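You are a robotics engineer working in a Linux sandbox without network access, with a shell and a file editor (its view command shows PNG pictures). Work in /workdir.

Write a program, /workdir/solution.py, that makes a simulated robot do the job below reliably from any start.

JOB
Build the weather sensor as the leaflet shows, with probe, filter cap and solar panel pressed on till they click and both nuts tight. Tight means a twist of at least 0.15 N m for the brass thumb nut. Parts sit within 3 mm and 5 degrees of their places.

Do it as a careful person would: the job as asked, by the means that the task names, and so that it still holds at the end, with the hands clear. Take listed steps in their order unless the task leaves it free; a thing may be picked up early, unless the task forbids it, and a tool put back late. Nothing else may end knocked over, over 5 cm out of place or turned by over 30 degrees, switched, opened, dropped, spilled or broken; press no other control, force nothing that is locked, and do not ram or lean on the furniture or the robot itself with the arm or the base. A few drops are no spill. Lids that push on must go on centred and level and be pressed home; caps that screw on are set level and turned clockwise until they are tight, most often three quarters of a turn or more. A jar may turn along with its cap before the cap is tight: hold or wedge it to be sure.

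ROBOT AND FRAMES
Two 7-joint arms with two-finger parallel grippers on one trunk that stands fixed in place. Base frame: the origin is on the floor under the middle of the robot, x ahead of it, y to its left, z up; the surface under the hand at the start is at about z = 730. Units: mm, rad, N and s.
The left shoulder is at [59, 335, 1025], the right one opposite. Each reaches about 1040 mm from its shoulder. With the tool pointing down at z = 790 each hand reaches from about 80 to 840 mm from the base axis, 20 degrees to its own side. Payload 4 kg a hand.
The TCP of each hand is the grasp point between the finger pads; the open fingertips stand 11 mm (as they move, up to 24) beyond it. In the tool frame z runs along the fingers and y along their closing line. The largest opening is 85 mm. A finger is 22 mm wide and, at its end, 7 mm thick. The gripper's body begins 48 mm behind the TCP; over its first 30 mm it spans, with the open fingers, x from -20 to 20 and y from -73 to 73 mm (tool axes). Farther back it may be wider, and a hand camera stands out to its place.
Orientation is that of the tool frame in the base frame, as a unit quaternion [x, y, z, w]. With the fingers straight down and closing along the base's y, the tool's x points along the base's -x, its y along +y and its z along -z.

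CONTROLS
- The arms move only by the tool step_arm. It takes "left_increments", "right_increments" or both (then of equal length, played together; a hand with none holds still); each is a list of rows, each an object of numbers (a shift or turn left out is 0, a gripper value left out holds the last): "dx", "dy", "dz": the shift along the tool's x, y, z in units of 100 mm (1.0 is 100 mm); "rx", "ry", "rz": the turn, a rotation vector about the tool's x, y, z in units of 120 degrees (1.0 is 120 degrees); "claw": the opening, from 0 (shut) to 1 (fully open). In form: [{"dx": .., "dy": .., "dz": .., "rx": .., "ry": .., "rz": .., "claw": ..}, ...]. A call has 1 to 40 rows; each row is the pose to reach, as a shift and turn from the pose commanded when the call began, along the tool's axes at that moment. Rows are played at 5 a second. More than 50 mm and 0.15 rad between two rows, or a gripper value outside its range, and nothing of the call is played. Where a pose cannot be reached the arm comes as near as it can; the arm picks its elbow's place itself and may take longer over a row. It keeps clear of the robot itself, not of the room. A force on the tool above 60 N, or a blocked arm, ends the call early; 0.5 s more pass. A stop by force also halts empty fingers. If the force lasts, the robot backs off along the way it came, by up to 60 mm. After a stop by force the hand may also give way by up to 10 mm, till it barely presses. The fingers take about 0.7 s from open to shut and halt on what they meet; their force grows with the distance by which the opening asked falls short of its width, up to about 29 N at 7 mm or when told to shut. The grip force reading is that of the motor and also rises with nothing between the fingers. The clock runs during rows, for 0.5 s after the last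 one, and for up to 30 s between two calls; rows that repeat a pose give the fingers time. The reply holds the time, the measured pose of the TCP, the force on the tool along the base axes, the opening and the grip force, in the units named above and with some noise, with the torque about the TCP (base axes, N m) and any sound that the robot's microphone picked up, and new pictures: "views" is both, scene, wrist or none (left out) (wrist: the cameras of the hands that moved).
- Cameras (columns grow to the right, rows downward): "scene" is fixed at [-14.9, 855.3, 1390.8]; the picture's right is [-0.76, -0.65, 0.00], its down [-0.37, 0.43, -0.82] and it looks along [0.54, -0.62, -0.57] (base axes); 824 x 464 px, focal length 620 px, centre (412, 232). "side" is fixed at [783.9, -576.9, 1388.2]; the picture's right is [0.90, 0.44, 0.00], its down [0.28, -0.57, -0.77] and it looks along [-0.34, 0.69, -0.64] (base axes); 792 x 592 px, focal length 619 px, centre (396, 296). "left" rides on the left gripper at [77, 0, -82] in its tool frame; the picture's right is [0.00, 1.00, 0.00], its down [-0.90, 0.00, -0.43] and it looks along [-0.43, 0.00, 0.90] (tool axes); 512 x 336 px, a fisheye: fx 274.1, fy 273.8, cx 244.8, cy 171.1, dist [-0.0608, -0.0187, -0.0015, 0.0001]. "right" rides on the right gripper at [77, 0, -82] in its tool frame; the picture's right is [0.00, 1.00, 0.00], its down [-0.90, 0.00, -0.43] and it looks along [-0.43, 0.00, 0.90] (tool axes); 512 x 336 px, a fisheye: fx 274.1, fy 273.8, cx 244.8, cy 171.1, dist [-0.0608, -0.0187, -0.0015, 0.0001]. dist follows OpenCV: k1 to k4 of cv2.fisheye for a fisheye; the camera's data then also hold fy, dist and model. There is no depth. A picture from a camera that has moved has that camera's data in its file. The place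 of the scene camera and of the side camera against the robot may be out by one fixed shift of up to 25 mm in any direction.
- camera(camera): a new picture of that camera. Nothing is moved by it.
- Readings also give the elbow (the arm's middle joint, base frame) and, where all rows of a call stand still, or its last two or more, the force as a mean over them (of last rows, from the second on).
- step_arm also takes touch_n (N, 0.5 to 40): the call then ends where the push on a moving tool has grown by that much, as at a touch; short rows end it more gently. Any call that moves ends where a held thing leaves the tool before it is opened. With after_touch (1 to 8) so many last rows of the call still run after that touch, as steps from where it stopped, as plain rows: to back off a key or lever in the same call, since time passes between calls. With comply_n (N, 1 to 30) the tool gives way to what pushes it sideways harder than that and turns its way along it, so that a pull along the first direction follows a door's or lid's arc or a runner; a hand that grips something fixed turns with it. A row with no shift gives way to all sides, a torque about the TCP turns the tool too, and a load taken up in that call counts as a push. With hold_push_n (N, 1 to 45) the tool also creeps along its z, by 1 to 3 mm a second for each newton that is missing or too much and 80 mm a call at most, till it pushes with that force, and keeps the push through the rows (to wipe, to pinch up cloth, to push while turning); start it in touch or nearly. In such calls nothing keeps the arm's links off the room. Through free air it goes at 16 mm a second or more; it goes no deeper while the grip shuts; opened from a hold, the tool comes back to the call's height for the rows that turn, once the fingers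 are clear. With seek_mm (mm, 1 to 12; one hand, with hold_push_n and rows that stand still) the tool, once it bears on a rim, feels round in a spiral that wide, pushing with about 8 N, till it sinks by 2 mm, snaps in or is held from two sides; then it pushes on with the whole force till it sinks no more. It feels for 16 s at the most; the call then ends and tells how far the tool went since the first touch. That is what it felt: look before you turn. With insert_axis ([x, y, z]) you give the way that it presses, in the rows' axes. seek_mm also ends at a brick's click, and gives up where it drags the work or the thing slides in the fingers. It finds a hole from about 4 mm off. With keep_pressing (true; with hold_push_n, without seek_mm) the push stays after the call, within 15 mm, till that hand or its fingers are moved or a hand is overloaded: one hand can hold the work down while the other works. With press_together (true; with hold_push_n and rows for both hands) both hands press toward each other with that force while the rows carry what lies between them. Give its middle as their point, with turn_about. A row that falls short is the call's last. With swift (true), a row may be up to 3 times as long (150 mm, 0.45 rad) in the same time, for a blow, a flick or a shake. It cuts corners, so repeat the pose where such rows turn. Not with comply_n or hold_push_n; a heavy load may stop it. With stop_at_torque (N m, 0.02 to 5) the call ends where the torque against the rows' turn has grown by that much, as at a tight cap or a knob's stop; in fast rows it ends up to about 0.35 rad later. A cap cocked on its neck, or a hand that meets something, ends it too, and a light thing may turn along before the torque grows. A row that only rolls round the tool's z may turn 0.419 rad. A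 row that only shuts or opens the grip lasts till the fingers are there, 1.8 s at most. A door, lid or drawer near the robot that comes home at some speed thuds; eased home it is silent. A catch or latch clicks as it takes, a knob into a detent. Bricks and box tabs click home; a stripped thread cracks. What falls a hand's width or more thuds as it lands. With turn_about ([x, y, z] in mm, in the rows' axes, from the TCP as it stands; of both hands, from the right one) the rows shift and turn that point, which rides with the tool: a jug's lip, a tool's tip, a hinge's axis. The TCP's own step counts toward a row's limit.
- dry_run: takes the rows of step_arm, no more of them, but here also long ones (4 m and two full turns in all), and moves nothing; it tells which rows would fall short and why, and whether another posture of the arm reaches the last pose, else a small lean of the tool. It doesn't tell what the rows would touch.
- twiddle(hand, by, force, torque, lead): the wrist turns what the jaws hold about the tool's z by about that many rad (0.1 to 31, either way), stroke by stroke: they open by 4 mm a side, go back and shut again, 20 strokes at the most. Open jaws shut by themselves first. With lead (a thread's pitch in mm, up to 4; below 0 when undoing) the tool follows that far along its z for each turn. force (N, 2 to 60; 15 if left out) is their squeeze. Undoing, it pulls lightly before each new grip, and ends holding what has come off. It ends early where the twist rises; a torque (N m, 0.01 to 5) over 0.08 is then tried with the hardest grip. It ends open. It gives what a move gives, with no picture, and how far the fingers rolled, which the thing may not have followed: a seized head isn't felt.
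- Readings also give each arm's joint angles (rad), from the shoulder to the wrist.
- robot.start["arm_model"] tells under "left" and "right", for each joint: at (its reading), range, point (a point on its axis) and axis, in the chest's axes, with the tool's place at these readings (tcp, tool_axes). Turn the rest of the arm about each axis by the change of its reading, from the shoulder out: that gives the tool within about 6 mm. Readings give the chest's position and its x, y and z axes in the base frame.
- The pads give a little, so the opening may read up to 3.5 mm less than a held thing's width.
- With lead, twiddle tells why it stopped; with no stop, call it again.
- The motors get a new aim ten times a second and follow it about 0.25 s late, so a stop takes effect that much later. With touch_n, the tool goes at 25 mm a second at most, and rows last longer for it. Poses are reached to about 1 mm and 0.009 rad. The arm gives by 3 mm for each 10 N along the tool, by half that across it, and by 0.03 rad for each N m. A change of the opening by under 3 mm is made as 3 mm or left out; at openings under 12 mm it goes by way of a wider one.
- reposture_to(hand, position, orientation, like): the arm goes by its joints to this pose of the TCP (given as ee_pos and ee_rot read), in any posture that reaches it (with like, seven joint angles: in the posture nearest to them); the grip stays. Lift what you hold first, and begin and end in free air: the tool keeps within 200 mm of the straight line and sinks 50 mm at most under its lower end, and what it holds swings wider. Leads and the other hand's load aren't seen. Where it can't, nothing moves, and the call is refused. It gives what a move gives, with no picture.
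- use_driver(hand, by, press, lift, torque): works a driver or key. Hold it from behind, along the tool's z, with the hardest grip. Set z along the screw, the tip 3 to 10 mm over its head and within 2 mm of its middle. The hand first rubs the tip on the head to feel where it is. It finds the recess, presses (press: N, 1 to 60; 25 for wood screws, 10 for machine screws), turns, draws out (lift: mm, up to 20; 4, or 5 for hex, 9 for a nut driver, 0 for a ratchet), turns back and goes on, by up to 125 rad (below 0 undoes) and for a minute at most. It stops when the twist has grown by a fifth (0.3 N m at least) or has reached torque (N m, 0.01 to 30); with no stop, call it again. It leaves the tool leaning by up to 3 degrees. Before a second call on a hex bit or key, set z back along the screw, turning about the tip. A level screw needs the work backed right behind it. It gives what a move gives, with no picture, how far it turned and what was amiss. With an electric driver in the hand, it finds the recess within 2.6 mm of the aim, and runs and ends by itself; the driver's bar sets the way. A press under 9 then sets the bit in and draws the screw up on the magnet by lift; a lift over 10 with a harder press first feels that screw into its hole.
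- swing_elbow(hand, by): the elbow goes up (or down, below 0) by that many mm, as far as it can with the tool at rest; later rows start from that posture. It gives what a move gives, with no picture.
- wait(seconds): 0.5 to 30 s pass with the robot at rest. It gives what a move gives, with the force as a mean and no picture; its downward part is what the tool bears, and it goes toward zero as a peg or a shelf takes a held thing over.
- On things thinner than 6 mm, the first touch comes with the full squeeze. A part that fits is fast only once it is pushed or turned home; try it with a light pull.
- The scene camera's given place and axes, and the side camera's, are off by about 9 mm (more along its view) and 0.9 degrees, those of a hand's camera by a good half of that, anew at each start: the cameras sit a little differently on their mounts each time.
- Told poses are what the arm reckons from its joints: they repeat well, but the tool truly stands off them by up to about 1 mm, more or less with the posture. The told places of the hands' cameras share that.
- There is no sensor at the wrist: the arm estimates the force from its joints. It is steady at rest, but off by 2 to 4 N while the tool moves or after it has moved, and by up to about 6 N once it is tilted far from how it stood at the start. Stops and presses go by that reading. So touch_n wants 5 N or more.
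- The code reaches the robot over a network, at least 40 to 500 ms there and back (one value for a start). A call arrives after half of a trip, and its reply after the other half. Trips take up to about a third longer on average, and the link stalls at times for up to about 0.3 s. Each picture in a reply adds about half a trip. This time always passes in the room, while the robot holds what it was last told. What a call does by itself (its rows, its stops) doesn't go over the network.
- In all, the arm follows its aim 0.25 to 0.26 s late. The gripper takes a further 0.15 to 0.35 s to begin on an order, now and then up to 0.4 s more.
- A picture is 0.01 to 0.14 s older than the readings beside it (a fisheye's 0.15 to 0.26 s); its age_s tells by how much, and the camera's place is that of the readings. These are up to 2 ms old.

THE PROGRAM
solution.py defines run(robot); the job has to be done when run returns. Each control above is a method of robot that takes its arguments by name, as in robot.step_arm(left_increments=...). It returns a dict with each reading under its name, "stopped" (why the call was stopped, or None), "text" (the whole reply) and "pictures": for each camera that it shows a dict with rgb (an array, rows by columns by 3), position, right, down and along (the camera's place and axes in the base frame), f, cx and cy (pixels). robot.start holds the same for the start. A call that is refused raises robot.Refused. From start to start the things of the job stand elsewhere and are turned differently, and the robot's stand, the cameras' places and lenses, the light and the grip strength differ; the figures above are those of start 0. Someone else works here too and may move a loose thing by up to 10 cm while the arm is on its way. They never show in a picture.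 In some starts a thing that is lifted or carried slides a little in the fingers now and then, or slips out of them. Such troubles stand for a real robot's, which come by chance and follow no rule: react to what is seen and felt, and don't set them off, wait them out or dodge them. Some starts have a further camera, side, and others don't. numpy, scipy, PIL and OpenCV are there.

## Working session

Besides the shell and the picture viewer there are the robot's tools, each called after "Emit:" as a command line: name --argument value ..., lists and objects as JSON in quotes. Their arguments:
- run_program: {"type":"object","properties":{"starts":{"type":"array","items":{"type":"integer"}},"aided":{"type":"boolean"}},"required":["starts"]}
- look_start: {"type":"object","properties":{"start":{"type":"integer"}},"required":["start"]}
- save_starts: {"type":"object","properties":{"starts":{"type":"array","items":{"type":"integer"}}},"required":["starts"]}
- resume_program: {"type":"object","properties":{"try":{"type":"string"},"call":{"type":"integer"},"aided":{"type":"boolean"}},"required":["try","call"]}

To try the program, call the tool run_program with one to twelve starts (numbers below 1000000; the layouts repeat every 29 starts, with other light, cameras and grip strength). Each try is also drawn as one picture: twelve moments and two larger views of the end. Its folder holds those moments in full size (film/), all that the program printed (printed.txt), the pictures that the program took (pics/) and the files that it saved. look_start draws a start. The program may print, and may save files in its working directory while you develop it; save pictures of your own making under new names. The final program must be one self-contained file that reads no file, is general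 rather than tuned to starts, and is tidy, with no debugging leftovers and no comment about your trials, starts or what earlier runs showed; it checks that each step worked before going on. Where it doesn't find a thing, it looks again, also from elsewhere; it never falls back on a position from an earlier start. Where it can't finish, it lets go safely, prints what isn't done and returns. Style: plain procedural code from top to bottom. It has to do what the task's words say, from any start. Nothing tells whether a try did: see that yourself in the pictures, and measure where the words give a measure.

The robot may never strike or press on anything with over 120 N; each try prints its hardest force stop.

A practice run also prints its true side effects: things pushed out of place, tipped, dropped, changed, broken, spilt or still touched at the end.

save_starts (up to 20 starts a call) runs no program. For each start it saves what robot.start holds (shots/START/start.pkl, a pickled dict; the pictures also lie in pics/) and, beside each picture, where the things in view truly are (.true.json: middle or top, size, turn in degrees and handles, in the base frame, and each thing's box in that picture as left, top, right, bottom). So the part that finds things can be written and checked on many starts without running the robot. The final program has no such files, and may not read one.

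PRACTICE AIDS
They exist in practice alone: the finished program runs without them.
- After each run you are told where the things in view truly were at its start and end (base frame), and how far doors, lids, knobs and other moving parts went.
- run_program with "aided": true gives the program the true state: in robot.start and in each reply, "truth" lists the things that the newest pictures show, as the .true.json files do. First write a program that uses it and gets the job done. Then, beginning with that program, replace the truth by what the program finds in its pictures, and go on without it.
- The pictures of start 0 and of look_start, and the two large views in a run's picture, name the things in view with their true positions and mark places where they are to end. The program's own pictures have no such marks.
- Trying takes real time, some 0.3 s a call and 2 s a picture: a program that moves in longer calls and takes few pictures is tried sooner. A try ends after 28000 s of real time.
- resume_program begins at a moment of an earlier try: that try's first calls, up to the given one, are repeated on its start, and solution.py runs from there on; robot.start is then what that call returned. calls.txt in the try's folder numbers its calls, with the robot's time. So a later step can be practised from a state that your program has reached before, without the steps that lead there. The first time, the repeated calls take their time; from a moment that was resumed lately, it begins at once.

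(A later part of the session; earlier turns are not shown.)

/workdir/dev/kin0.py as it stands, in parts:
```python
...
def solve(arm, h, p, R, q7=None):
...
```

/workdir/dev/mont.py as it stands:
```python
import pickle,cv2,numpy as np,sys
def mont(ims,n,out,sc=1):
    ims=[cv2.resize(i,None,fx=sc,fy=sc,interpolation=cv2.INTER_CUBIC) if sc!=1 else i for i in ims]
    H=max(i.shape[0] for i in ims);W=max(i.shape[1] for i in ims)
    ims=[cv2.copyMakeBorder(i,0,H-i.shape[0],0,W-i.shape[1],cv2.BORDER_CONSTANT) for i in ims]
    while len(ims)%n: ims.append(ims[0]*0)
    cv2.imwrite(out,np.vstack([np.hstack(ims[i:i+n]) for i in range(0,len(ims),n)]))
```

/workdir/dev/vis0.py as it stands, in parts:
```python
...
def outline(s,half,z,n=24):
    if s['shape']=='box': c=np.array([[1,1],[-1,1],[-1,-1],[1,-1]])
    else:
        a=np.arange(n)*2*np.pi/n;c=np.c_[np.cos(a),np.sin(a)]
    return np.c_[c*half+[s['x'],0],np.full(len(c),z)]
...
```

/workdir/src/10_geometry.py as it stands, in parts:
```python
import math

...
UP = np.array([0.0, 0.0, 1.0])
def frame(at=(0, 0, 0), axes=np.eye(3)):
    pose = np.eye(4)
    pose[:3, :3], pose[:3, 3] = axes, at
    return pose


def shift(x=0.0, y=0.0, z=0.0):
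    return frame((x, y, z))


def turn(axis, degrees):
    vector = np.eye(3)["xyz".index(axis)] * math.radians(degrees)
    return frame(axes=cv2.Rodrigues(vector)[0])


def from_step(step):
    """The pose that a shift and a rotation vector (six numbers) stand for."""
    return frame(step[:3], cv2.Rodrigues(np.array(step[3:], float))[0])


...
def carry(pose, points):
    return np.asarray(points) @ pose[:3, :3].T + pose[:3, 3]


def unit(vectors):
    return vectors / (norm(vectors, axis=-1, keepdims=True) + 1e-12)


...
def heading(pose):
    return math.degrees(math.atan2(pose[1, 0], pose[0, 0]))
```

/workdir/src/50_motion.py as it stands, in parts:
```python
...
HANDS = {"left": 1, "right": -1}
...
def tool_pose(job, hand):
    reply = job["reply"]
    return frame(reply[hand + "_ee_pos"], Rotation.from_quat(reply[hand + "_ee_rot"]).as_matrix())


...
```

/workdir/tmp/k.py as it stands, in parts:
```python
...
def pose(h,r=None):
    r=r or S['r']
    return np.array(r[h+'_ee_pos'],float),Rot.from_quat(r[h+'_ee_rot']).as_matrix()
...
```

```bash
cd /workdir; cat > src/20_models.py <<'E'
# ---------------------------------------------------------------- shapes
# Every thing is a few boxes and round pieces that stand along its z axis.

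TABLE_Z = 730.0
BOARD_Z = TABLE_Z + 10.8
BOARD_SIZE = np.array([320.0, 840.0])
ROD_X = 34.0
ROD_TOP = 106.0
COLOURS = ("dark", "blue", "brass", "pale")


def piece(shape, colour, z, size, top_size=None, at=(0, 0), rounded=0, mark=False):
    """A box or a round piece between two heights. A mark is only an outline: a hole's rim or a print."""
    sizes = [np.broadcast_to(s, 2) / 2 for s in (size, size if top_size is None else top_size)]
    return dict(shape=shape, colour=colour, z=np.broadcast_to(z, 2), halves=sizes, at=np.array(at),
                rounded=rounded, mark=mark)


def rings(solid, count):
    """The corners of a piece's lower and upper outline."""
    around = np.arange(count) * 2 * math.pi / count
    corners = np.c_[np.cos(around), np.sin(around)]
    if solid["shape"] == "box":
        corners = np.array([[1, 1], [-1, 1], [-1, -1], [1, -1]])
    return [np.c_[corners * half + solid["at"], np.full(len(corners), z)]
            for half, z in zip(solid["halves"], solid["z"])]


def dotted(start, end, gap, margin=0.0):
    """Rows of point and direction along a straight edge."""
    length = norm(end - start) - 2 * margin
    count = max(1, round(length / gap))
    along = margin + (np.arange(count) + 0.5) / count * length
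    return np.c_[start + along[:, None] * unit(end - start), np.tile(unit(end - start), (count, 1))]


def outside(planes, points):
    """How far each point lies outside the nearest piece; below zero it is inside."""
    return ((planes[..., :3] @ points.T) - planes[..., 3:]).max(axis=1).min(axis=0)


def shape(solids, gap):
    """Edge points, bounding planes and coloured surface points of a list of pieces."""
    edges, planes, skin = [], [], []
    for solid in solids:
        girth = 2 * math.pi * solid["halves"][0].mean()
        step = min(gap, girth / 16)
        low, high = rings(solid, round(girth / step))
        for ring in (high,) if solid["mark"] else (low, high):
            if solid["shape"] == "round":
                edges.append(np.c_[ring, unit(np.roll(ring, -1, 0) - np.roll(ring, 1, 0))])
            else:
                edges += [dotted(ring[i - 1], ring[i], step, solid["rounded"] + 0.5) for i in range(4)]
        if solid["mark"]:
            continue
        if solid["shape"] == "box" and not solid["rounded"]:
            edges += [dotted(a, b, step) for a, b in zip(low, high)]
        low, high = rings(solid, 12)
        normals = unit(np.cross(np.roll(low, -1, 0) - low, high - low))
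        sides = np.tile(np.c_[normals, (normals * low).sum(1)], (12 // len(low), 1))
        planes.append(np.vstack([sides, [0, 0, -1, -solid["z"][0]], [0, 0, 1, solid["z"][1]]]))
        if solid["colour"]:
            for share in (0.08, 0.5, 0.92):
                ring = low + share * (high - low)
                ring = np.vstack([ring, (ring + np.roll(ring, 1, 0)) / 2]) if len(ring) == 4 else ring
                ring -= 0.15 * (ring - ring.mean(0))
                skin.append(np.c_[ring, np.full(len(ring), COLOURS.index(solid["colour"]))])
    edges = np.vstack(edges)
    middle = UP * (edges[:, 2].min() + edges[:, 2].max()) / 2
    rounds = [s for s in solids if s["shape"] == "round" and not s["mark"]]
    hull = [dotted(a, b, 5)[:, :3] for s in rounds for a, b in zip(*rings(s, 6))]
    return dict(edges=edges, planes=np.array(planes), skin=np.vstack(skin) if skin else None, gap=gap,
                rounds=rounds, middle=middle, radius=norm(edges[:, :3] - middle, axis=1).max(),
                hull=np.vstack([edges[:, :3]] + hull))


def on_both_rods(*args, **kwargs):
    return [piece(*args, at=(x, 0), **kwargs) for x in (-ROD_X, ROD_X)]


SHAPES = {
    "board": shape([piece("box", None, (0, BOARD_Z - TABLE_Z), BOARD_SIZE)], 10),
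    "foot": shape([piece("box", None, (0, 8), 116, rounded=10), piece("box", "pale", (8, 11), 88, rounded=6),
                   piece("box", "dark", (11, 20), (20.7, 17.5)), piece("box", None, 20, (16.7, 13.5), mark=True)]
                  + on_both_rods("round", None, (11, 30), 12.5) + on_both_rods("round", None, (30, 105), 5), 4),
    "plate": shape([piece("box", None, (0, 2.8), 112, rounded=1), piece("box", "pale", (2.8, 13.2), 112, 88),
                    piece("box", None, (13.2, 22.2), (45, 61)), piece("box", None, 22.2, (40, 56), mark=True)]
                   + on_both_rods("round", None, 13.2, 6.6, mark=True), 4),
    "roof": shape([piece("box", None, (0, 2.8), 124, rounded=1), piece("box", "pale", (2.8, 13.4), 124, 100),
                   piece("box", None, (13.4, 25.4), (22.7, 34.7)), piece("box", None, 25.4, (18.7, 30.7), mark=True)]
                  + on_both_rods("round", None, 13.4, 6.2, mark=True), 4),
    "probe": shape([piece("box", "blue", (0, 8), (16, 13)), piece("round", "blue", (8, 32), 16),
                    piece("round", "dark", (32, 43.5), 10), piece("box", None, 43.7, 4, mark=True)], 1.5),
    "cap": shape([piece("round", "brass", (0, 19.5), 16), piece("round", None, 0, 10.4, mark=True)], 1.5),
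    "spacer": shape([piece("round", "dark", (0, 18), 12.5)]
                    + [piece("round", None, z, 6.2, mark=True) for z in (0, 18)], 1.5),
    "nut": shape([piece("round", None, (0, 4), 12), piece("round", "brass", (4, 14), 22.8)]
                 + [piece("round", None, z, 5.6, mark=True) for z in (0, 14)], 1.5),
    "panel": shape([piece("box", "dark", (0, 16), (18, 30)), piece("box", "dark", (16, 22), (40, 70)),
                    piece("box", None, 22, (36.4, 66.4), mark=True)], 3),
}


def fingertip(opening):
    """How far the fingertips stand beyond the TCP."""
    return float(np.interp(opening, [0, 15, 30, 45, 60, 72, 85], [24, 24.1, 23.3, 21.6, 18.9, 15.6, 11]))


@functools.cache
def hand_shape(opening):
    tip, half = fingertip(opening), opening / 2
    solids = [piece("box", None, (-100, -48), (40, 152)), piece("box", None, (-150, -80), (108, 90), at=(-8, 0)),
              piece("round", None, (-310, -150), 140)]
    for side in (-1, 1):
        solids += [piece("box", None, (tip - 8, tip), (22, 7), at=(0, side * (half + 3.5))),
                   piece("box", None, (tip - 38, tip - 8), (22, 13), at=(0, side * (half + 6.5))),
                   piece("box", None, (-48, tip - 38), (34, 36), at=(0, side * (half + 18)))]
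    return shape(solids + [piece("box", None, (-130, -79), (46, 50), at=(82, 0))], 12)


def moved_planes(pose, planes):
    normals = planes[..., :3] @ pose[:3, :3].T
    return np.concatenate([normals, planes[..., 3:] + normals @ pose[:3, 3:]], axis=-1)


def middle(part):
    return carry(part["pose"], SHAPES[part["kind"]]["middle"])


E
sed -i 's/^import math$/import functools\nimport math/' src/10_geometry.py
cat > src/30_vision.py <<'E'
# ---------------------------------------------------------------- fitting shapes to pictures


def ramp(values, low, high):
    return np.clip((values - low) / (high - low), 0, 1)


def colour_maps(soft):
    """For each pixel, how much it looks like each of COLOURS, whatever the camera's cast and brightness."""
    pixels = soft[:200:3, 70:440:3].reshape(-1, 3)
    level = np.median(pixels.max(1))
    greys = pixels[(pixels.min(1) > 0.72 * pixels.max(1)) & (pixels.max(1) > 0.6 * level) & (pixels.max(1) < 250)]
    if len(greys) > 100:
        cast = np.median(greys / greys.mean(1, keepdims=True), axis=0)
        soft = soft / cast
    red, green, blue = soft.transpose(2, 0, 1)
    total, value = soft.sum(2) + 25, soft.max(2)
    warm, teal = (red - blue) / total, (green - (red + blue) / 2) / total
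    dark = ramp(value / level, 0.72, 0.52) * ramp((green - red) / total, 0.085, 0.05) * ramp(warm, 0.13, 0.07)
    return np.dstack([dark, ramp(warm, -0.1, -0.17) * ramp(teal, 0.04, 0.015), ramp(warm, 0.1, 0.18),
                      ramp(abs(warm), 0.1, 0.05) * ramp(value / level, 0.5, 0.75)]).astype(np.float32)


def make_view(hand, picture, tool, opening):
    soft = cv2.GaussianBlur(picture["rgb"].astype(np.float32), (0, 0), 0.7)
    return dict(hand=hand, lens=picture, tool=tool, opening=round(opening), soft=soft, colours=colour_maps(soft),
                load=None)


def camera(job, view):
    return view["tool"] @ job["mount"][view["hand"]]


def project(view, points):
    """Pixels of points that are given in the axes of a hand's fisheye camera."""
    lens = view["lens"]
    across = np.hypot(points[..., 0], points[..., 1]) + 1e-9
    theta = np.arctan2(across, points[..., 2])
    scale = theta * np.polyval([*lens["dist"][::-1], 1], np.minimum(theta, 1.3) ** 2) / across
    return points[..., :2] * scale[..., None] * [lens["f"], lens["fy"]] + [lens["cx"], lens["cy"]]


def in_picture(view, pixels):
    lens, size = view["lens"], np.array(view["soft"].shape[1::-1])
    in_circle = norm(pixels - [lens["cx"], lens["cy"]], axis=-1) < 0.94 * lens["f"]
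    return in_circle & (pixels > 3).all(-1) & (pixels < size - 4).all(-1)


def read(image, pixels, method=cv2.INTER_LINEAR):
    return cv2.remap(image, pixels.astype(np.float32), None, method, borderMode=cv2.BORDER_REPLICATE)


def hidden(planes, eye, points):
    """Whether the line from the eye to each point passes through one of the pieces."""
    at_eye = (planes[..., :3] @ eye - planes[..., 3] + 0.15)[..., None]
    at_point = planes[..., :3] @ points.T - planes[..., 3:] + 0.15
    crossing = at_eye / (at_eye - at_point + 1e-12)
    enters = np.where(at_eye > 0, np.where(at_point > 0, 2, crossing), 0).max(1)
    leaves = np.where((at_eye <= 0) & (at_point > 0), crossing, 1).min(1)
    return (enters < leaves).any(0)


def in_sight(job, view, points, parts):
    """Whether each point is in the picture and neither the hand, its load nor one of parts covers it."""
    lens_pose = camera(job, view)
    eye, centre = lens_pose[:3, 3], points.mean(0)
    spread = norm(points - centre, axis=1).max()
    planes = [moved_planes(view["tool"], hand_shape(view["opening"])["planes"][:-1]) + [0, 0, 0, 1.0]]
    for part in parts + ([view["load"]] if view["load"] else []):
        off_line = norm(np.cross(middle(part) - eye, unit(centre - eye)))
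        if off_line < spread + SHAPES[part["kind"]]["radius"]:
            planes.append(moved_planes(part["pose"], SHAPES[part["kind"]]["planes"]))
    return in_picture(view, project(view, carry(inv(lens_pose), points))) & ~hidden(np.vstack(planes), eye, points)


def visible_edges(job, view, part, others):
    """The edge points of a part, in its own axes, that a view should show."""
    form = SHAPES[part["kind"]]
    eye = carry(inv(part["pose"]), camera(job, view)[:3, 3])
    edges = [form["edges"]]
    for solid in form["rounds"]:
        toward, radius = eye[:2] - solid["at"], solid["halves"][0][0]
        for side in (-1, 1) if norm(toward) > 2 * radius else ():
            around = math.atan2(toward[1], toward[0]) + side * math.acos(radius / norm(toward))
            at = solid["at"] + radius * np.array([math.cos(around), math.sin(around)])
            foreshortened = form["gap"] * norm(eye) / norm(toward)
            edges.append(dotted(np.r_[at, solid["z"][0]], np.r_[at, solid["z"][1]], foreshortened))
    edges = np.vstack(edges)
    return edges[in_sight(job, view, carry(part["pose"], edges[:, :3]), others + [part])]


def find_edges(view, to_camera, edges, reach):
    """For each edge point: its pixel, its normal, how far along that the picture has an edge, and how clearly."""
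    pixels = project(view, carry(to_camera, edges[:, :3]))
    along = unit(project(view, carry(to_camera, edges[:, :3] + 0.1 * edges[:, 3:])) - pixels)
    normals = along[:, ::-1] * [1, -1]
    offsets = np.arange(-reach - 1, reach + 1.01, 0.5)
    lines = pixels[:, None] + offsets[:, None] * normals[:, None]
    before, centre, after = (read(view["soft"], lines + k * along[:, None], cv2.INTER_CUBIC) for k in (-1, 0, 1))
    profile = (before + centre + after) / 3
    slope = norm(profile[:, 2:] - profile[:, :-2], axis=2)
    left, peak, right = slope[:, :-2], slope[:, 1:-1], slope[:, 2:]
    square_on = peak ** 2 / (peak ** 2 + norm(after - before, axis=2)[:, 2:-2] ** 2 + 1e-6)
    clarity = square_on * peak ** 2 / (peak ** 2 + 8 ** 2) * (peak >= left) * (peak > right)
    offsets = offsets[2:-2]
    best = np.arange(len(edges)), (clarity * peak ** 0.25 * np.exp(-0.5 * (offsets / reach) ** 2)).argmax(1)
    fraction = np.clip((left - right)[best] / ((left - 2 * peak + right)[best] - 1e-6), -1, 1)
    return pixels, normals, offsets[best[1]] + fraction / 4, clarity[best]


def edge_equations(job, view, part, edges, reach):
    """Weighted equations (slopes, misses) for the small step of a part that lays its edges on the picture's."""
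    to_camera = inv(camera(job, view)) @ part["pose"]
    pixels, normals, misses, clarity = find_edges(view, to_camera, edges, reach)
    points = edges[:, :3]
    motions = np.stack([np.broadcast_to(a, points.shape) for a in np.eye(3)] + [np.cross(a, points) for a in np.eye(3)])
    slopes = ((project(view, carry(to_camera, points + 1e-4 * motions)) - pixels) * normals).sum(2).T / 1e-4
    weight = np.sqrt(clarity) / (1 + (3 * misses / reach) ** 2) / 0.5
    return slopes * weight[:, None], misses * weight


def adjoint(pose):
    """Turns a small step in a pose's own axes into the same step in the axes that the pose is given in."""
    axes = pose[:3, :3]
    return np.block([[axes, np.cross(pose[:3, 3], axes.T).T], [np.zeros((3, 3)), axes]])


def fit(job, views, part, others, freedom, reaches=(6, 4, 3, 2, 2), axes=None):
    """Refine a part's pose. Freedom is how far it may be off, along and about the axes (the base's, by default)."""
    part = dict(part)
    pivot = frame(middle(part), np.eye(3) if axes is None else axes)
    local, step = inv(pivot) @ part["pose"], np.zeros(6)
    for count, reach in enumerate(reaches):
        if count % 3 == 0:
            sights = [(view, visible_edges(job, view, part, others)) for view in views]
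        normal, pull = np.diag(1 / np.square(freedom)), -step / np.square(freedom)
        for view, edges in sights:
            if len(edges):
                slopes, misses = edge_equations(job, view, part, edges, reach)
                slopes = slopes @ adjoint(inv(local))
                normal, pull = normal + slopes.T @ slopes, pull + slopes.T @ misses
        step = step + np.linalg.solve(normal, pull)
        part["pose"] = pivot @ from_step(step) @ local
    return part


def support(job, views, part, others):
    """The share, from 0 to 1, of a part's edges that the views show where its pose puts them."""
    found = []
    for view in views:
        edges = visible_edges(job, view, part, others)
        if len(edges):
            _, _, misses, clarity = find_edges(view, inv(camera(job, view)) @ part["pose"], edges, 1.5)
            found.extend(clarity * np.exp(-0.5 * (misses / 0.8) ** 2))
    return sum(found) / max(len(found), 20)


def calibrate(job, views, parts, reaches):
    """Adjust how the cameras sit on the hands, together with the parts' poses, till all views agree."""
    hands = list(HANDS)
    freedom = np.concatenate([[5, 5, 5, 0.02, 0.02, 0.02]] * 2 + [[20, 20, 3, 0.05, 0.05, 0.2]] * len(parts))
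    for reach in reaches:
        normal, pull = np.diag(1 / freedom ** 2), np.zeros(len(freedom))
        for index, part in enumerate(parts):
            own = np.arange(6) + 12 + 6 * index
            if part["kind"] in ("board", "foot"):
                lifted = part["pose"][2, 3] - (TABLE_Z if part["kind"] == "board" else BOARD_Z)
                stiffness = 1 / np.square([0.05, 0.0005, 0.0005])
                normal[own[2:5], own[2:5]] += stiffness
                pull[own[2:5]] -= stiffness * [lifted, part["pose"][2, 1], -part["pose"][2, 0]]
            for view in views:
                edges = visible_edges(job, view, part, [other for other in parts if other is not part])
                edges = edges[norm(carry(part["pose"], edges[:, :3]) - camera(job, view)[:3, 3], axis=1) < 450]
                if len(edges):
                    slopes, misses = edge_equations(job, view, part, edges, reach)
                    slopes = np.c_[-slopes @ adjoint(inv(part["pose"]) @ camera(job, view)), slopes]
                    both = np.r_[np.arange(6) + 6 * hands.index(view["hand"]), own]
                    normal[np.ix_(both, both)] += slopes.T @ slopes
                    pull[both] += slopes.T @ misses
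        steps = np.linalg.solve(normal, pull).reshape(-1, 6)
        for hand, step in zip(hands, steps):
            job["mount"][hand] = job["mount"][hand] @ from_step(step)
        for part, step in zip(parts, steps[2:]):
            part["pose"] = part["pose"] @ from_step(step)


E
cat > dev/off.py <<'E'
import os;os.environ['OPENBLAS_NUM_THREADS']='1'
import glob,pickle,time,sys
exec(''.join(open(f).read() for f in sorted(glob.glob('/workdir/src/*.py'))))
cv2.setNumThreads(1)
sys.path.insert(0,'/workdir/dev')
from mont import mont
np.set_printoptions(suppress=True,linewidth=200)
KIND={'shield foot':'foot','louvre plate':'plate','shield roof':'roof','humidity probe':'probe','filter cap':'cap','louvre spacer':'spacer','brass thumb nut':'nut','solar panel':'panel'}
def load(run):
    L=pickle.load(open(run+'/log.pkl','rb'));st=L[0][2]
    job=dict(mount={},reply=st)
    for h in HANDS:
        c=st['pictures'][h];U,_,V=np.linalg.svd(np.c_[c['right'],c['down'],c['along']])
        job['mount'][h]=inv(tool_pose(job,h))@frame(c['position'],U@V)
    views=[dict(make_view(h,r['pictures'][h],tool_pose(dict(reply=m),h),m[h+'_opening']),tag=tag) for tag,h,r,m in L[1:] if tag!='hand']
    return job,views,st
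def true_parts(st):
    return [dict(kind=KIND[t['name']],pose=shift(*t['centre'][:2],BOARD_Z if t['foot_top_z'][0]>735 else TABLE_Z)@turn('z',t['yaw'])) for t in st['truth'] if t['tilt']==0]
def draw(job,view,parts,others=None,size=None,pad=12,sc=2,dots=True):
    U=[]
    for p in parts:
        e=visible_edges(job,view,p,[o for o in (parts if others is None else others) if o is not p])
        U.append(project(view,carry(inv(camera(job,view))@p['pose'],e[:,:3])))
    U=np.vstack(U);x0=y0=0;im=view['lens']['rgb'][:,:,::-1]
    if size and len(U):
        c=(U.min(0)+U.max(0))/2;r=np.ptp(U,axis=0).max()/2+pad
        x0,y0=np.maximum(c-r,0).astype(int);x1,y1=(c+r).astype(int);im=im[y0:y1,x0:x1];sc=size/(2*r+1)
    im=cv2.resize(np.ascontiguousarray(im),None,fx=sc,fy=sc,interpolation=cv2.INTER_CUBIC)
    for p in U if dots else (): cv2.circle(im,tuple((((p-[x0,y0]+.5)*sc-.5)*16).astype(int)),14,(0,0,255),-1,cv2.LINE_AA,4)
    return im
E
cat > dev/t1.py <<'E'
exec(open('/workdir/dev/off.py').read())
ims=[]
for run in ['runs/006_start49','runs/006_start37']:
    job,views,st=load(run);P=true_parts(st)
    t=time.time();calibrate(job,views,[p for p in P if p['kind'] in('foot','plate','roof')],(10,8,6,4,3,2,2));print(time.time()-t)
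    print({h:job['mount'][h][:3,3].round(2) for h in HANDS})
    b=dict(kind='board',pose=shift(615,85,TABLE_Z));b=fit(job,views,b,P,[20,20,.01,1e-5,1e-5,.02],(14,10,6,4,3,2));print(b['pose'][:3,3],heading(b['pose']))
    v=views[6 if run[-1]=='9' else 3]
    ims+=[draw(job,v,P+[b],sc=1.8),cv2.resize((v['colours'][...,[1,0,2]]*255).astype(np.uint8),None,fx=1.8,fy=1.8)]
mont(ims,2,'tmp/a.png')
E
python3 dev/t1.py
```

```text
1.5790448188781738
{'left': array([ 78.67,   3.56, -81.9 ]), 'right': array([ 83.77,   0.88, -87.5 ])}
[621.01948045  92.14577486 730.00354604] -0.013886998662461895
1.8211255073547363
{'left': array([ 76.19,   1.81, -75.87]), 'right': array([ 75.19,   2.92, -74.65])}
[620.63375277  91.37547979 729.99917915] -0.0681138512532899
```

View /workdir/tmp/a.png

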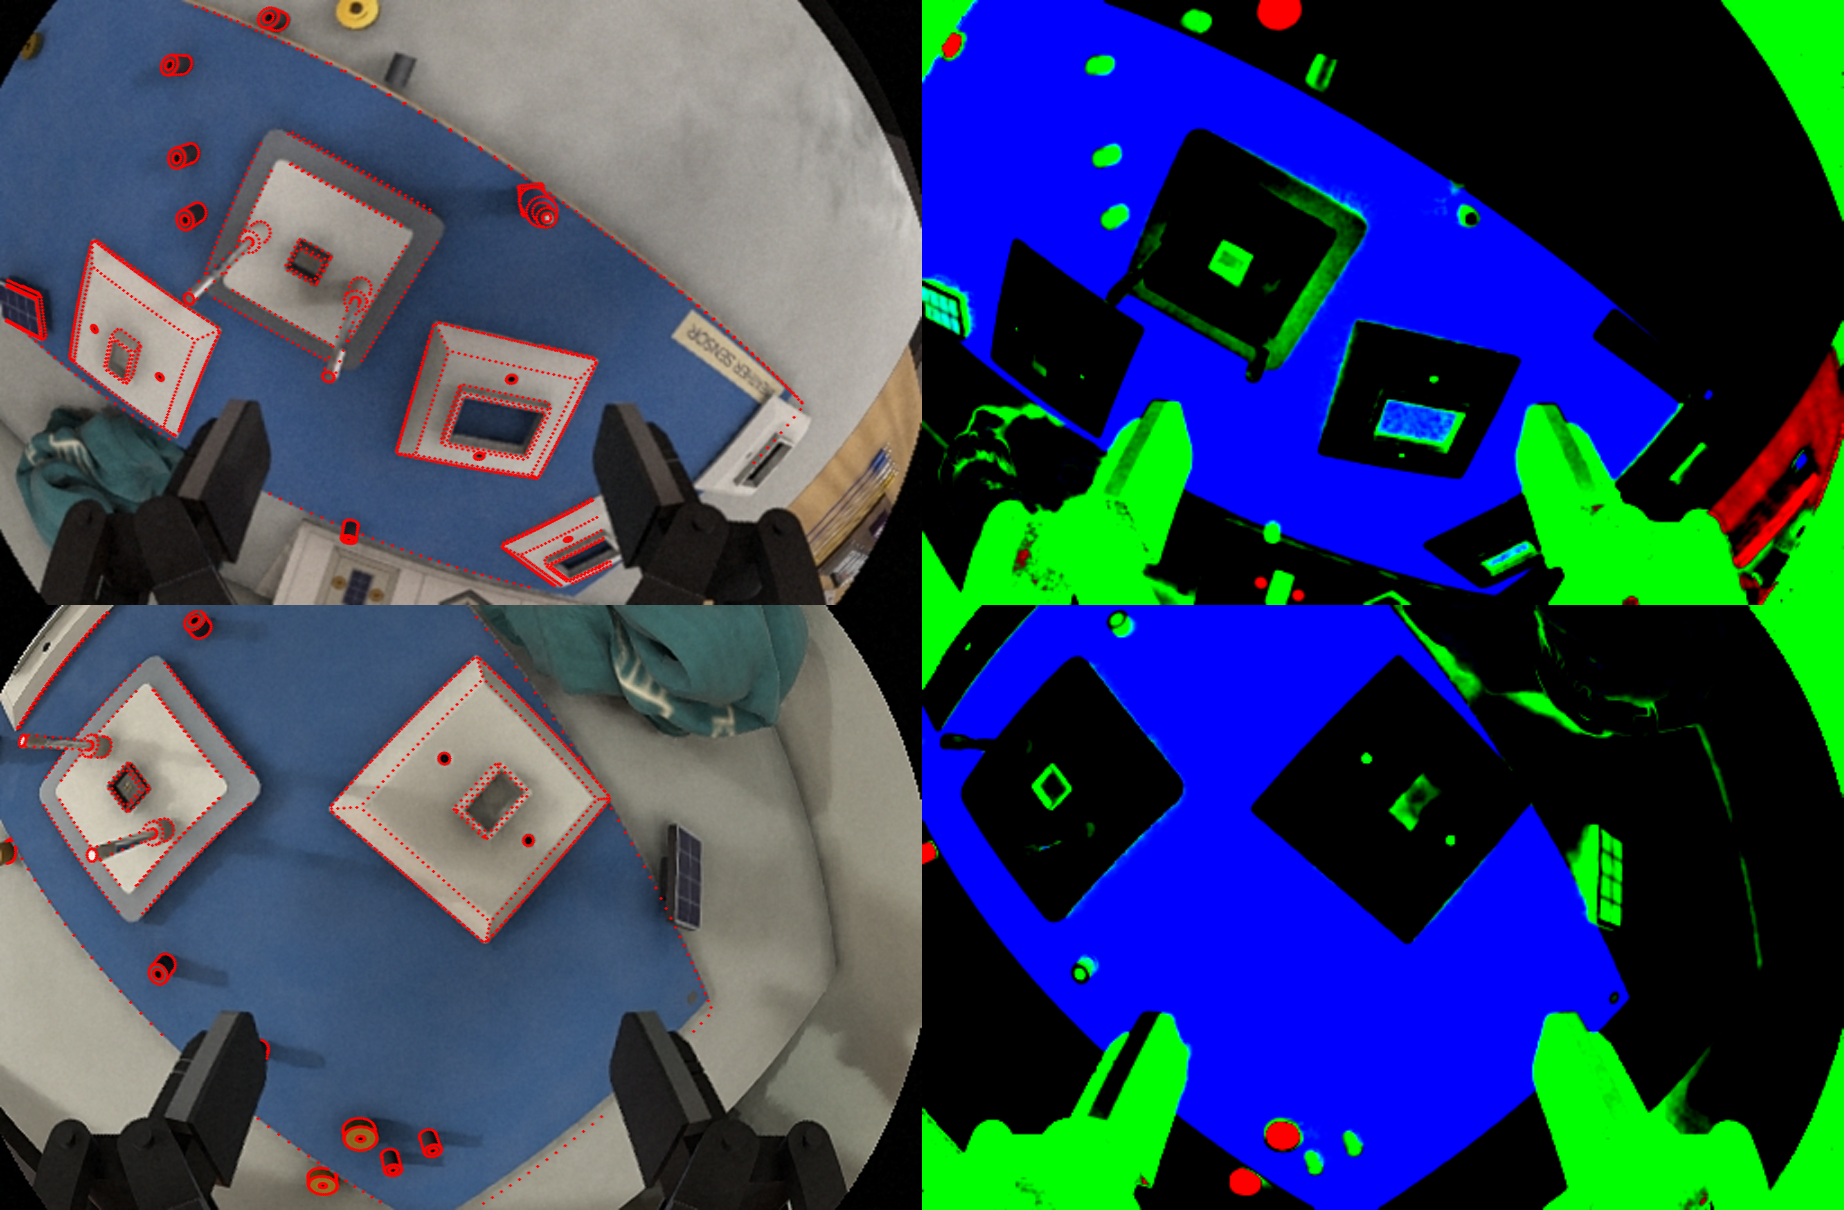

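```bash
cd /workdir && ls . src dev runs tmp | head -150 && wc src/*.py && cat src/10_geometry.py src/20_models.py
```

```text
.:
dev
pics
runs
shots
solution.py
src
start0
tmp

dev:
board0.py
hand.py
kin0.py
lib0.py
measure.py
measure2.py
mont.py
off.py
ov2.py
overview.py
t1.py
vis0.py

runs:
003_start0
004_start2
004_start7
005_start0
006_start30
006_start32
006_start34
006_start37
006_start38
006_start41
006_start42
006_start45
006_start49
006_start50
006_start55
006_start57

src:
10_geometry.py
20_models.py
30_vision.py
50_motion.py

tmp:
a.png
b.png
k.py
   55   143  1287 src/10_geometry.py
  129   846  6748 src/20_models.py
  186  1269  9928 src/30_vision.py
  117   708  5556 src/50_motion.py
  487  2966 23519 total
import functools
import math

import cv2
import numpy as np
from numpy.linalg import inv, norm
from scipy.spatial.transform import Rotation

# ---------------------------------------------------------------- geometry
# A pose is a 4 x 4 matrix. Lengths are in mm.

UP = np.array([0.0, 0.0, 1.0])


def frame(at=(0, 0, 0), axes=np.eye(3)):
    pose = np.eye(4)
    pose[:3, :3], pose[:3, 3] = axes, at
    return pose


def shift(x=0.0, y=0.0, z=0.0):
    return frame((x, y, z))


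def turn(axis, degrees):
    vector = np.eye(3)["xyz".index(axis)] * math.radians(degrees)
    return frame(axes=cv2.Rodrigues(vector)[0])


def from_step(step):
    """The pose that a shift and a rotation vector (six numbers) stand for."""
    return frame(step[:3], cv2.Rodrigues(np.array(step[3:], float))[0])


def to_step(pose):
    return np.r_[pose[:3, 3], Rotation.from_matrix(pose[:3, :3]).as_rotvec()]


def carry(pose, points):
    return np.asarray(points) @ pose[:3, :3].T + pose[:3, 3]


def unit(vectors):
    return vectors / (norm(vectors, axis=-1, keepdims=True) + 1e-12)


def angle(a, b):
    """Degrees between two unit vectors."""
    return math.degrees(math.acos(min(1.0, max(-1.0, float(a @ b)))))


def heading(pose):
    return math.degrees(math.atan2(pose[1, 0], pose[0, 0]))


# ---------------------------------------------------------------- shapes
# Every thing is a few boxes and round pieces that stand along its z axis.

TABLE_Z = 730.0
BOARD_Z = TABLE_Z + 10.8
BOARD_SIZE = np.array([320.0, 840.0])
ROD_X = 34.0
ROD_TOP = 106.0
COLOURS = ("dark", "blue", "brass", "pale")


def piece(shape, colour, z, size, top_size=None, at=(0, 0), rounded=0, mark=False):
    """A box or a round piece between two heights. A mark is only an outline: a hole's rim or a print."""
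    sizes = [np.broadcast_to(s, 2) / 2 for s in (size, size if top_size is None else top_size)]
    return dict(shape=shape, colour=colour, z=np.broadcast_to(z, 2), halves=sizes, at=np.array(at),
                rounded=rounded, mark=mark)


def rings(solid, count):
    """The corners of a piece's lower and upper outline."""
    around = np.arange(count) * 2 * math.pi / count
    corners = np.c_[np.cos(around), np.sin(around)]
    if solid["shape"] == "box":
        corners = np.array([[1, 1], [-1, 1], [-1, -1], [1, -1]])
    return [np.c_[corners * half + solid["at"], np.full(len(corners), z)]
            for half, z in zip(solid["halves"], solid["z"])]


def dotted(start, end, gap, margin=0.0):
    """Rows of point and direction along a straight edge."""
    length = norm(end - start) - 2 * margin
    count = max(1, round(length / gap))
    along = margin + (np.arange(count) + 0.5) / count * length
    return np.c_[start + along[:, None] * unit(end - start), np.tile(unit(end - start), (count, 1))]


def outside(planes, points):
    """How far each point lies outside the nearest piece; below zero it is inside."""
    return ((planes[..., :3] @ points.T) - planes[..., 3:]).max(axis=1).min(axis=0)


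def shape(solids, gap):
    """Edge points, bounding planes and coloured surface points of a list of pieces."""
    edges, planes, skin = [], [], []
    for solid in solids:
        girth = 2 * math.pi * solid["halves"][0].mean()
        step = min(gap, girth / 16)
        low, high = rings(solid, round(girth / step))
        for ring in (high,) if solid["mark"] else (low, high):
            if solid["shape"] == "round":
                edges.append(np.c_[ring, unit(np.roll(ring, -1, 0) - np.roll(ring, 1, 0))])
            else:
                edges += [dotted(ring[i - 1], ring[i], step, solid["rounded"] + 0.5) for i in range(4)]
        if solid["mark"]:
            continue
        if solid["shape"] == "box" and not solid["rounded"]:
            edges += [dotted(a, b, step) for a, b in zip(low, high)]
        low, high = rings(solid, 12)
        normals = unit(np.cross(np.roll(low, -1, 0) - low, high - low))
        sides = np.tile(np.c_[normals, (normals * low).sum(1)], (12 // len(low), 1))
        planes.append(np.vstack([sides, [0, 0, -1, -solid["z"][0]], [0, 0, 1, solid["z"][1]]]))
        if solid["colour"]:
            for share in (0.08, 0.5, 0.92):
                ring = low + share * (high - low)
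                ring = np.vstack([ring, (ring + np.roll(ring, 1, 0)) / 2]) if len(ring) == 4 else ring
                ring -= 0.15 * (ring - ring.mean(0))
                skin.append(np.c_[ring, np.full(len(ring), COLOURS.index(solid["colour"]))])
    edges = np.vstack(edges)
    middle = UP * (edges[:, 2].min() + edges[:, 2].max()) / 2
    rounds = [s for s in solids if s["shape"] == "round" and not s["mark"]]
    hull = [dotted(a, b, 5)[:, :3] for s in rounds for a, b in zip(*rings(s, 6))]
    return dict(edges=edges, planes=np.array(planes), skin=np.vstack(skin) if skin else None, gap=gap,
                rounds=rounds, middle=middle, radius=norm(edges[:, :3] - middle, axis=1).max(),
                hull=np.vstack([edges[:, :3]] + hull))


def on_both_rods(*args, **kwargs):
    return [piece(*args, at=(x, 0), **kwargs) for x in (-ROD_X, ROD_X)]


SHAPES = {
    "board": shape([piece("box", None, (0, BOARD_Z - TABLE_Z), BOARD_SIZE)], 10),
    "foot": shape([piece("box", None, (0, 8), 116, rounded=10), piece("box", "pale", (8, 11), 88, rounded=6),
                   piece("box", "dark", (11, 20), (20.7, 17.5)), piece("box", None, 20, (16.7, 13.5), mark=True)]
                  + on_both_rods("round", None, (11, 30), 12.5) + on_both_rods("round", None, (30, 105), 5), 4),
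    "plate": shape([piece("box", None, (0, 2.8), 112, rounded=1), piece("box", "pale", (2.8, 13.2), 112, 88),
                    piece("box", None, (13.2, 22.2), (45, 61)), piece("box", None, 22.2, (40, 56), mark=True)]
                   + on_both_rods("round", None, 13.2, 6.6, mark=True), 4),
    "roof": shape([piece("box", None, (0, 2.8), 124, rounded=1), piece("box", "pale", (2.8, 13.4), 124, 100),
                   piece("box", None, (13.4, 25.4), (22.7, 34.7)), piece("box", None, 25.4, (18.7, 30.7), mark=True)]
                  + on_both_rods("round", None, 13.4, 6.2, mark=True), 4),
    "probe": shape([piece("box", "blue", (0, 8), (16, 13)), piece("round", "blue", (8, 32), 16),
                    piece("round", "dark", (32, 43.5), 10), piece("box", None, 43.7, 4, mark=True)], 1.5),
    "cap": shape([piece("round", "brass", (0, 19.5), 16), piece("round", None, 0, 10.4, mark=True)], 1.5),
    "spacer": shape([piece("round", "dark", (0, 18), 12.5)]
                    + [piece("round", None, z, 6.2, mark=True) for z in (0, 18)], 1.5),
    "nut": shape([piece("round", None, (0, 4), 12), piece("round", "brass", (4, 14), 22.8)]
                 + [piece("round", None, z, 5.6, mark=True) for z in (0, 14)], 1.5),
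    "panel": shape([piece("box", "dark", (0, 16), (18, 30)), piece("box", "dark", (16, 22), (40, 70)),
                    piece("box", None, 22, (36.4, 66.4), mark=True)], 3),
}


def fingertip(opening):
    """How far the fingertips stand beyond the TCP."""
    return float(np.interp(opening, [0, 15, 30, 45, 60, 72, 85], [24, 24.1, 23.3, 21.6, 18.9, 15.6, 11]))


@functools.cache
def hand_shape(opening):
    tip, half = fingertip(opening), opening / 2
    solids = [piece("box", None, (-100, -48), (40, 152)), piece("box", None, (-150, -80), (108, 90), at=(-8, 0)),
              piece("round", None, (-310, -150), 140)]
    for side in (-1, 1):
        solids += [piece("box", None, (tip - 8, tip), (22, 7), at=(0, side * (half + 3.5))),
                   piece("box", None, (tip - 38, tip - 8), (22, 13), at=(0, side * (half + 6.5))),
                   piece("box", None, (-48, tip - 38), (34, 36), at=(0, side * (half + 18)))]
    return shape(solids + [piece("box", None, (-130, -79), (46, 50), at=(82, 0))], 12)


def moved_planes(pose, planes):
    normals = planes[..., :3] @ pose[:3, :3].T
    return np.concatenate([normals, planes[..., 3:] + normals @ pose[:3, 3:]], axis=-1)


def middle(part):
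    return carry(part["pose"], SHAPES[part["kind"]]["middle"])
```

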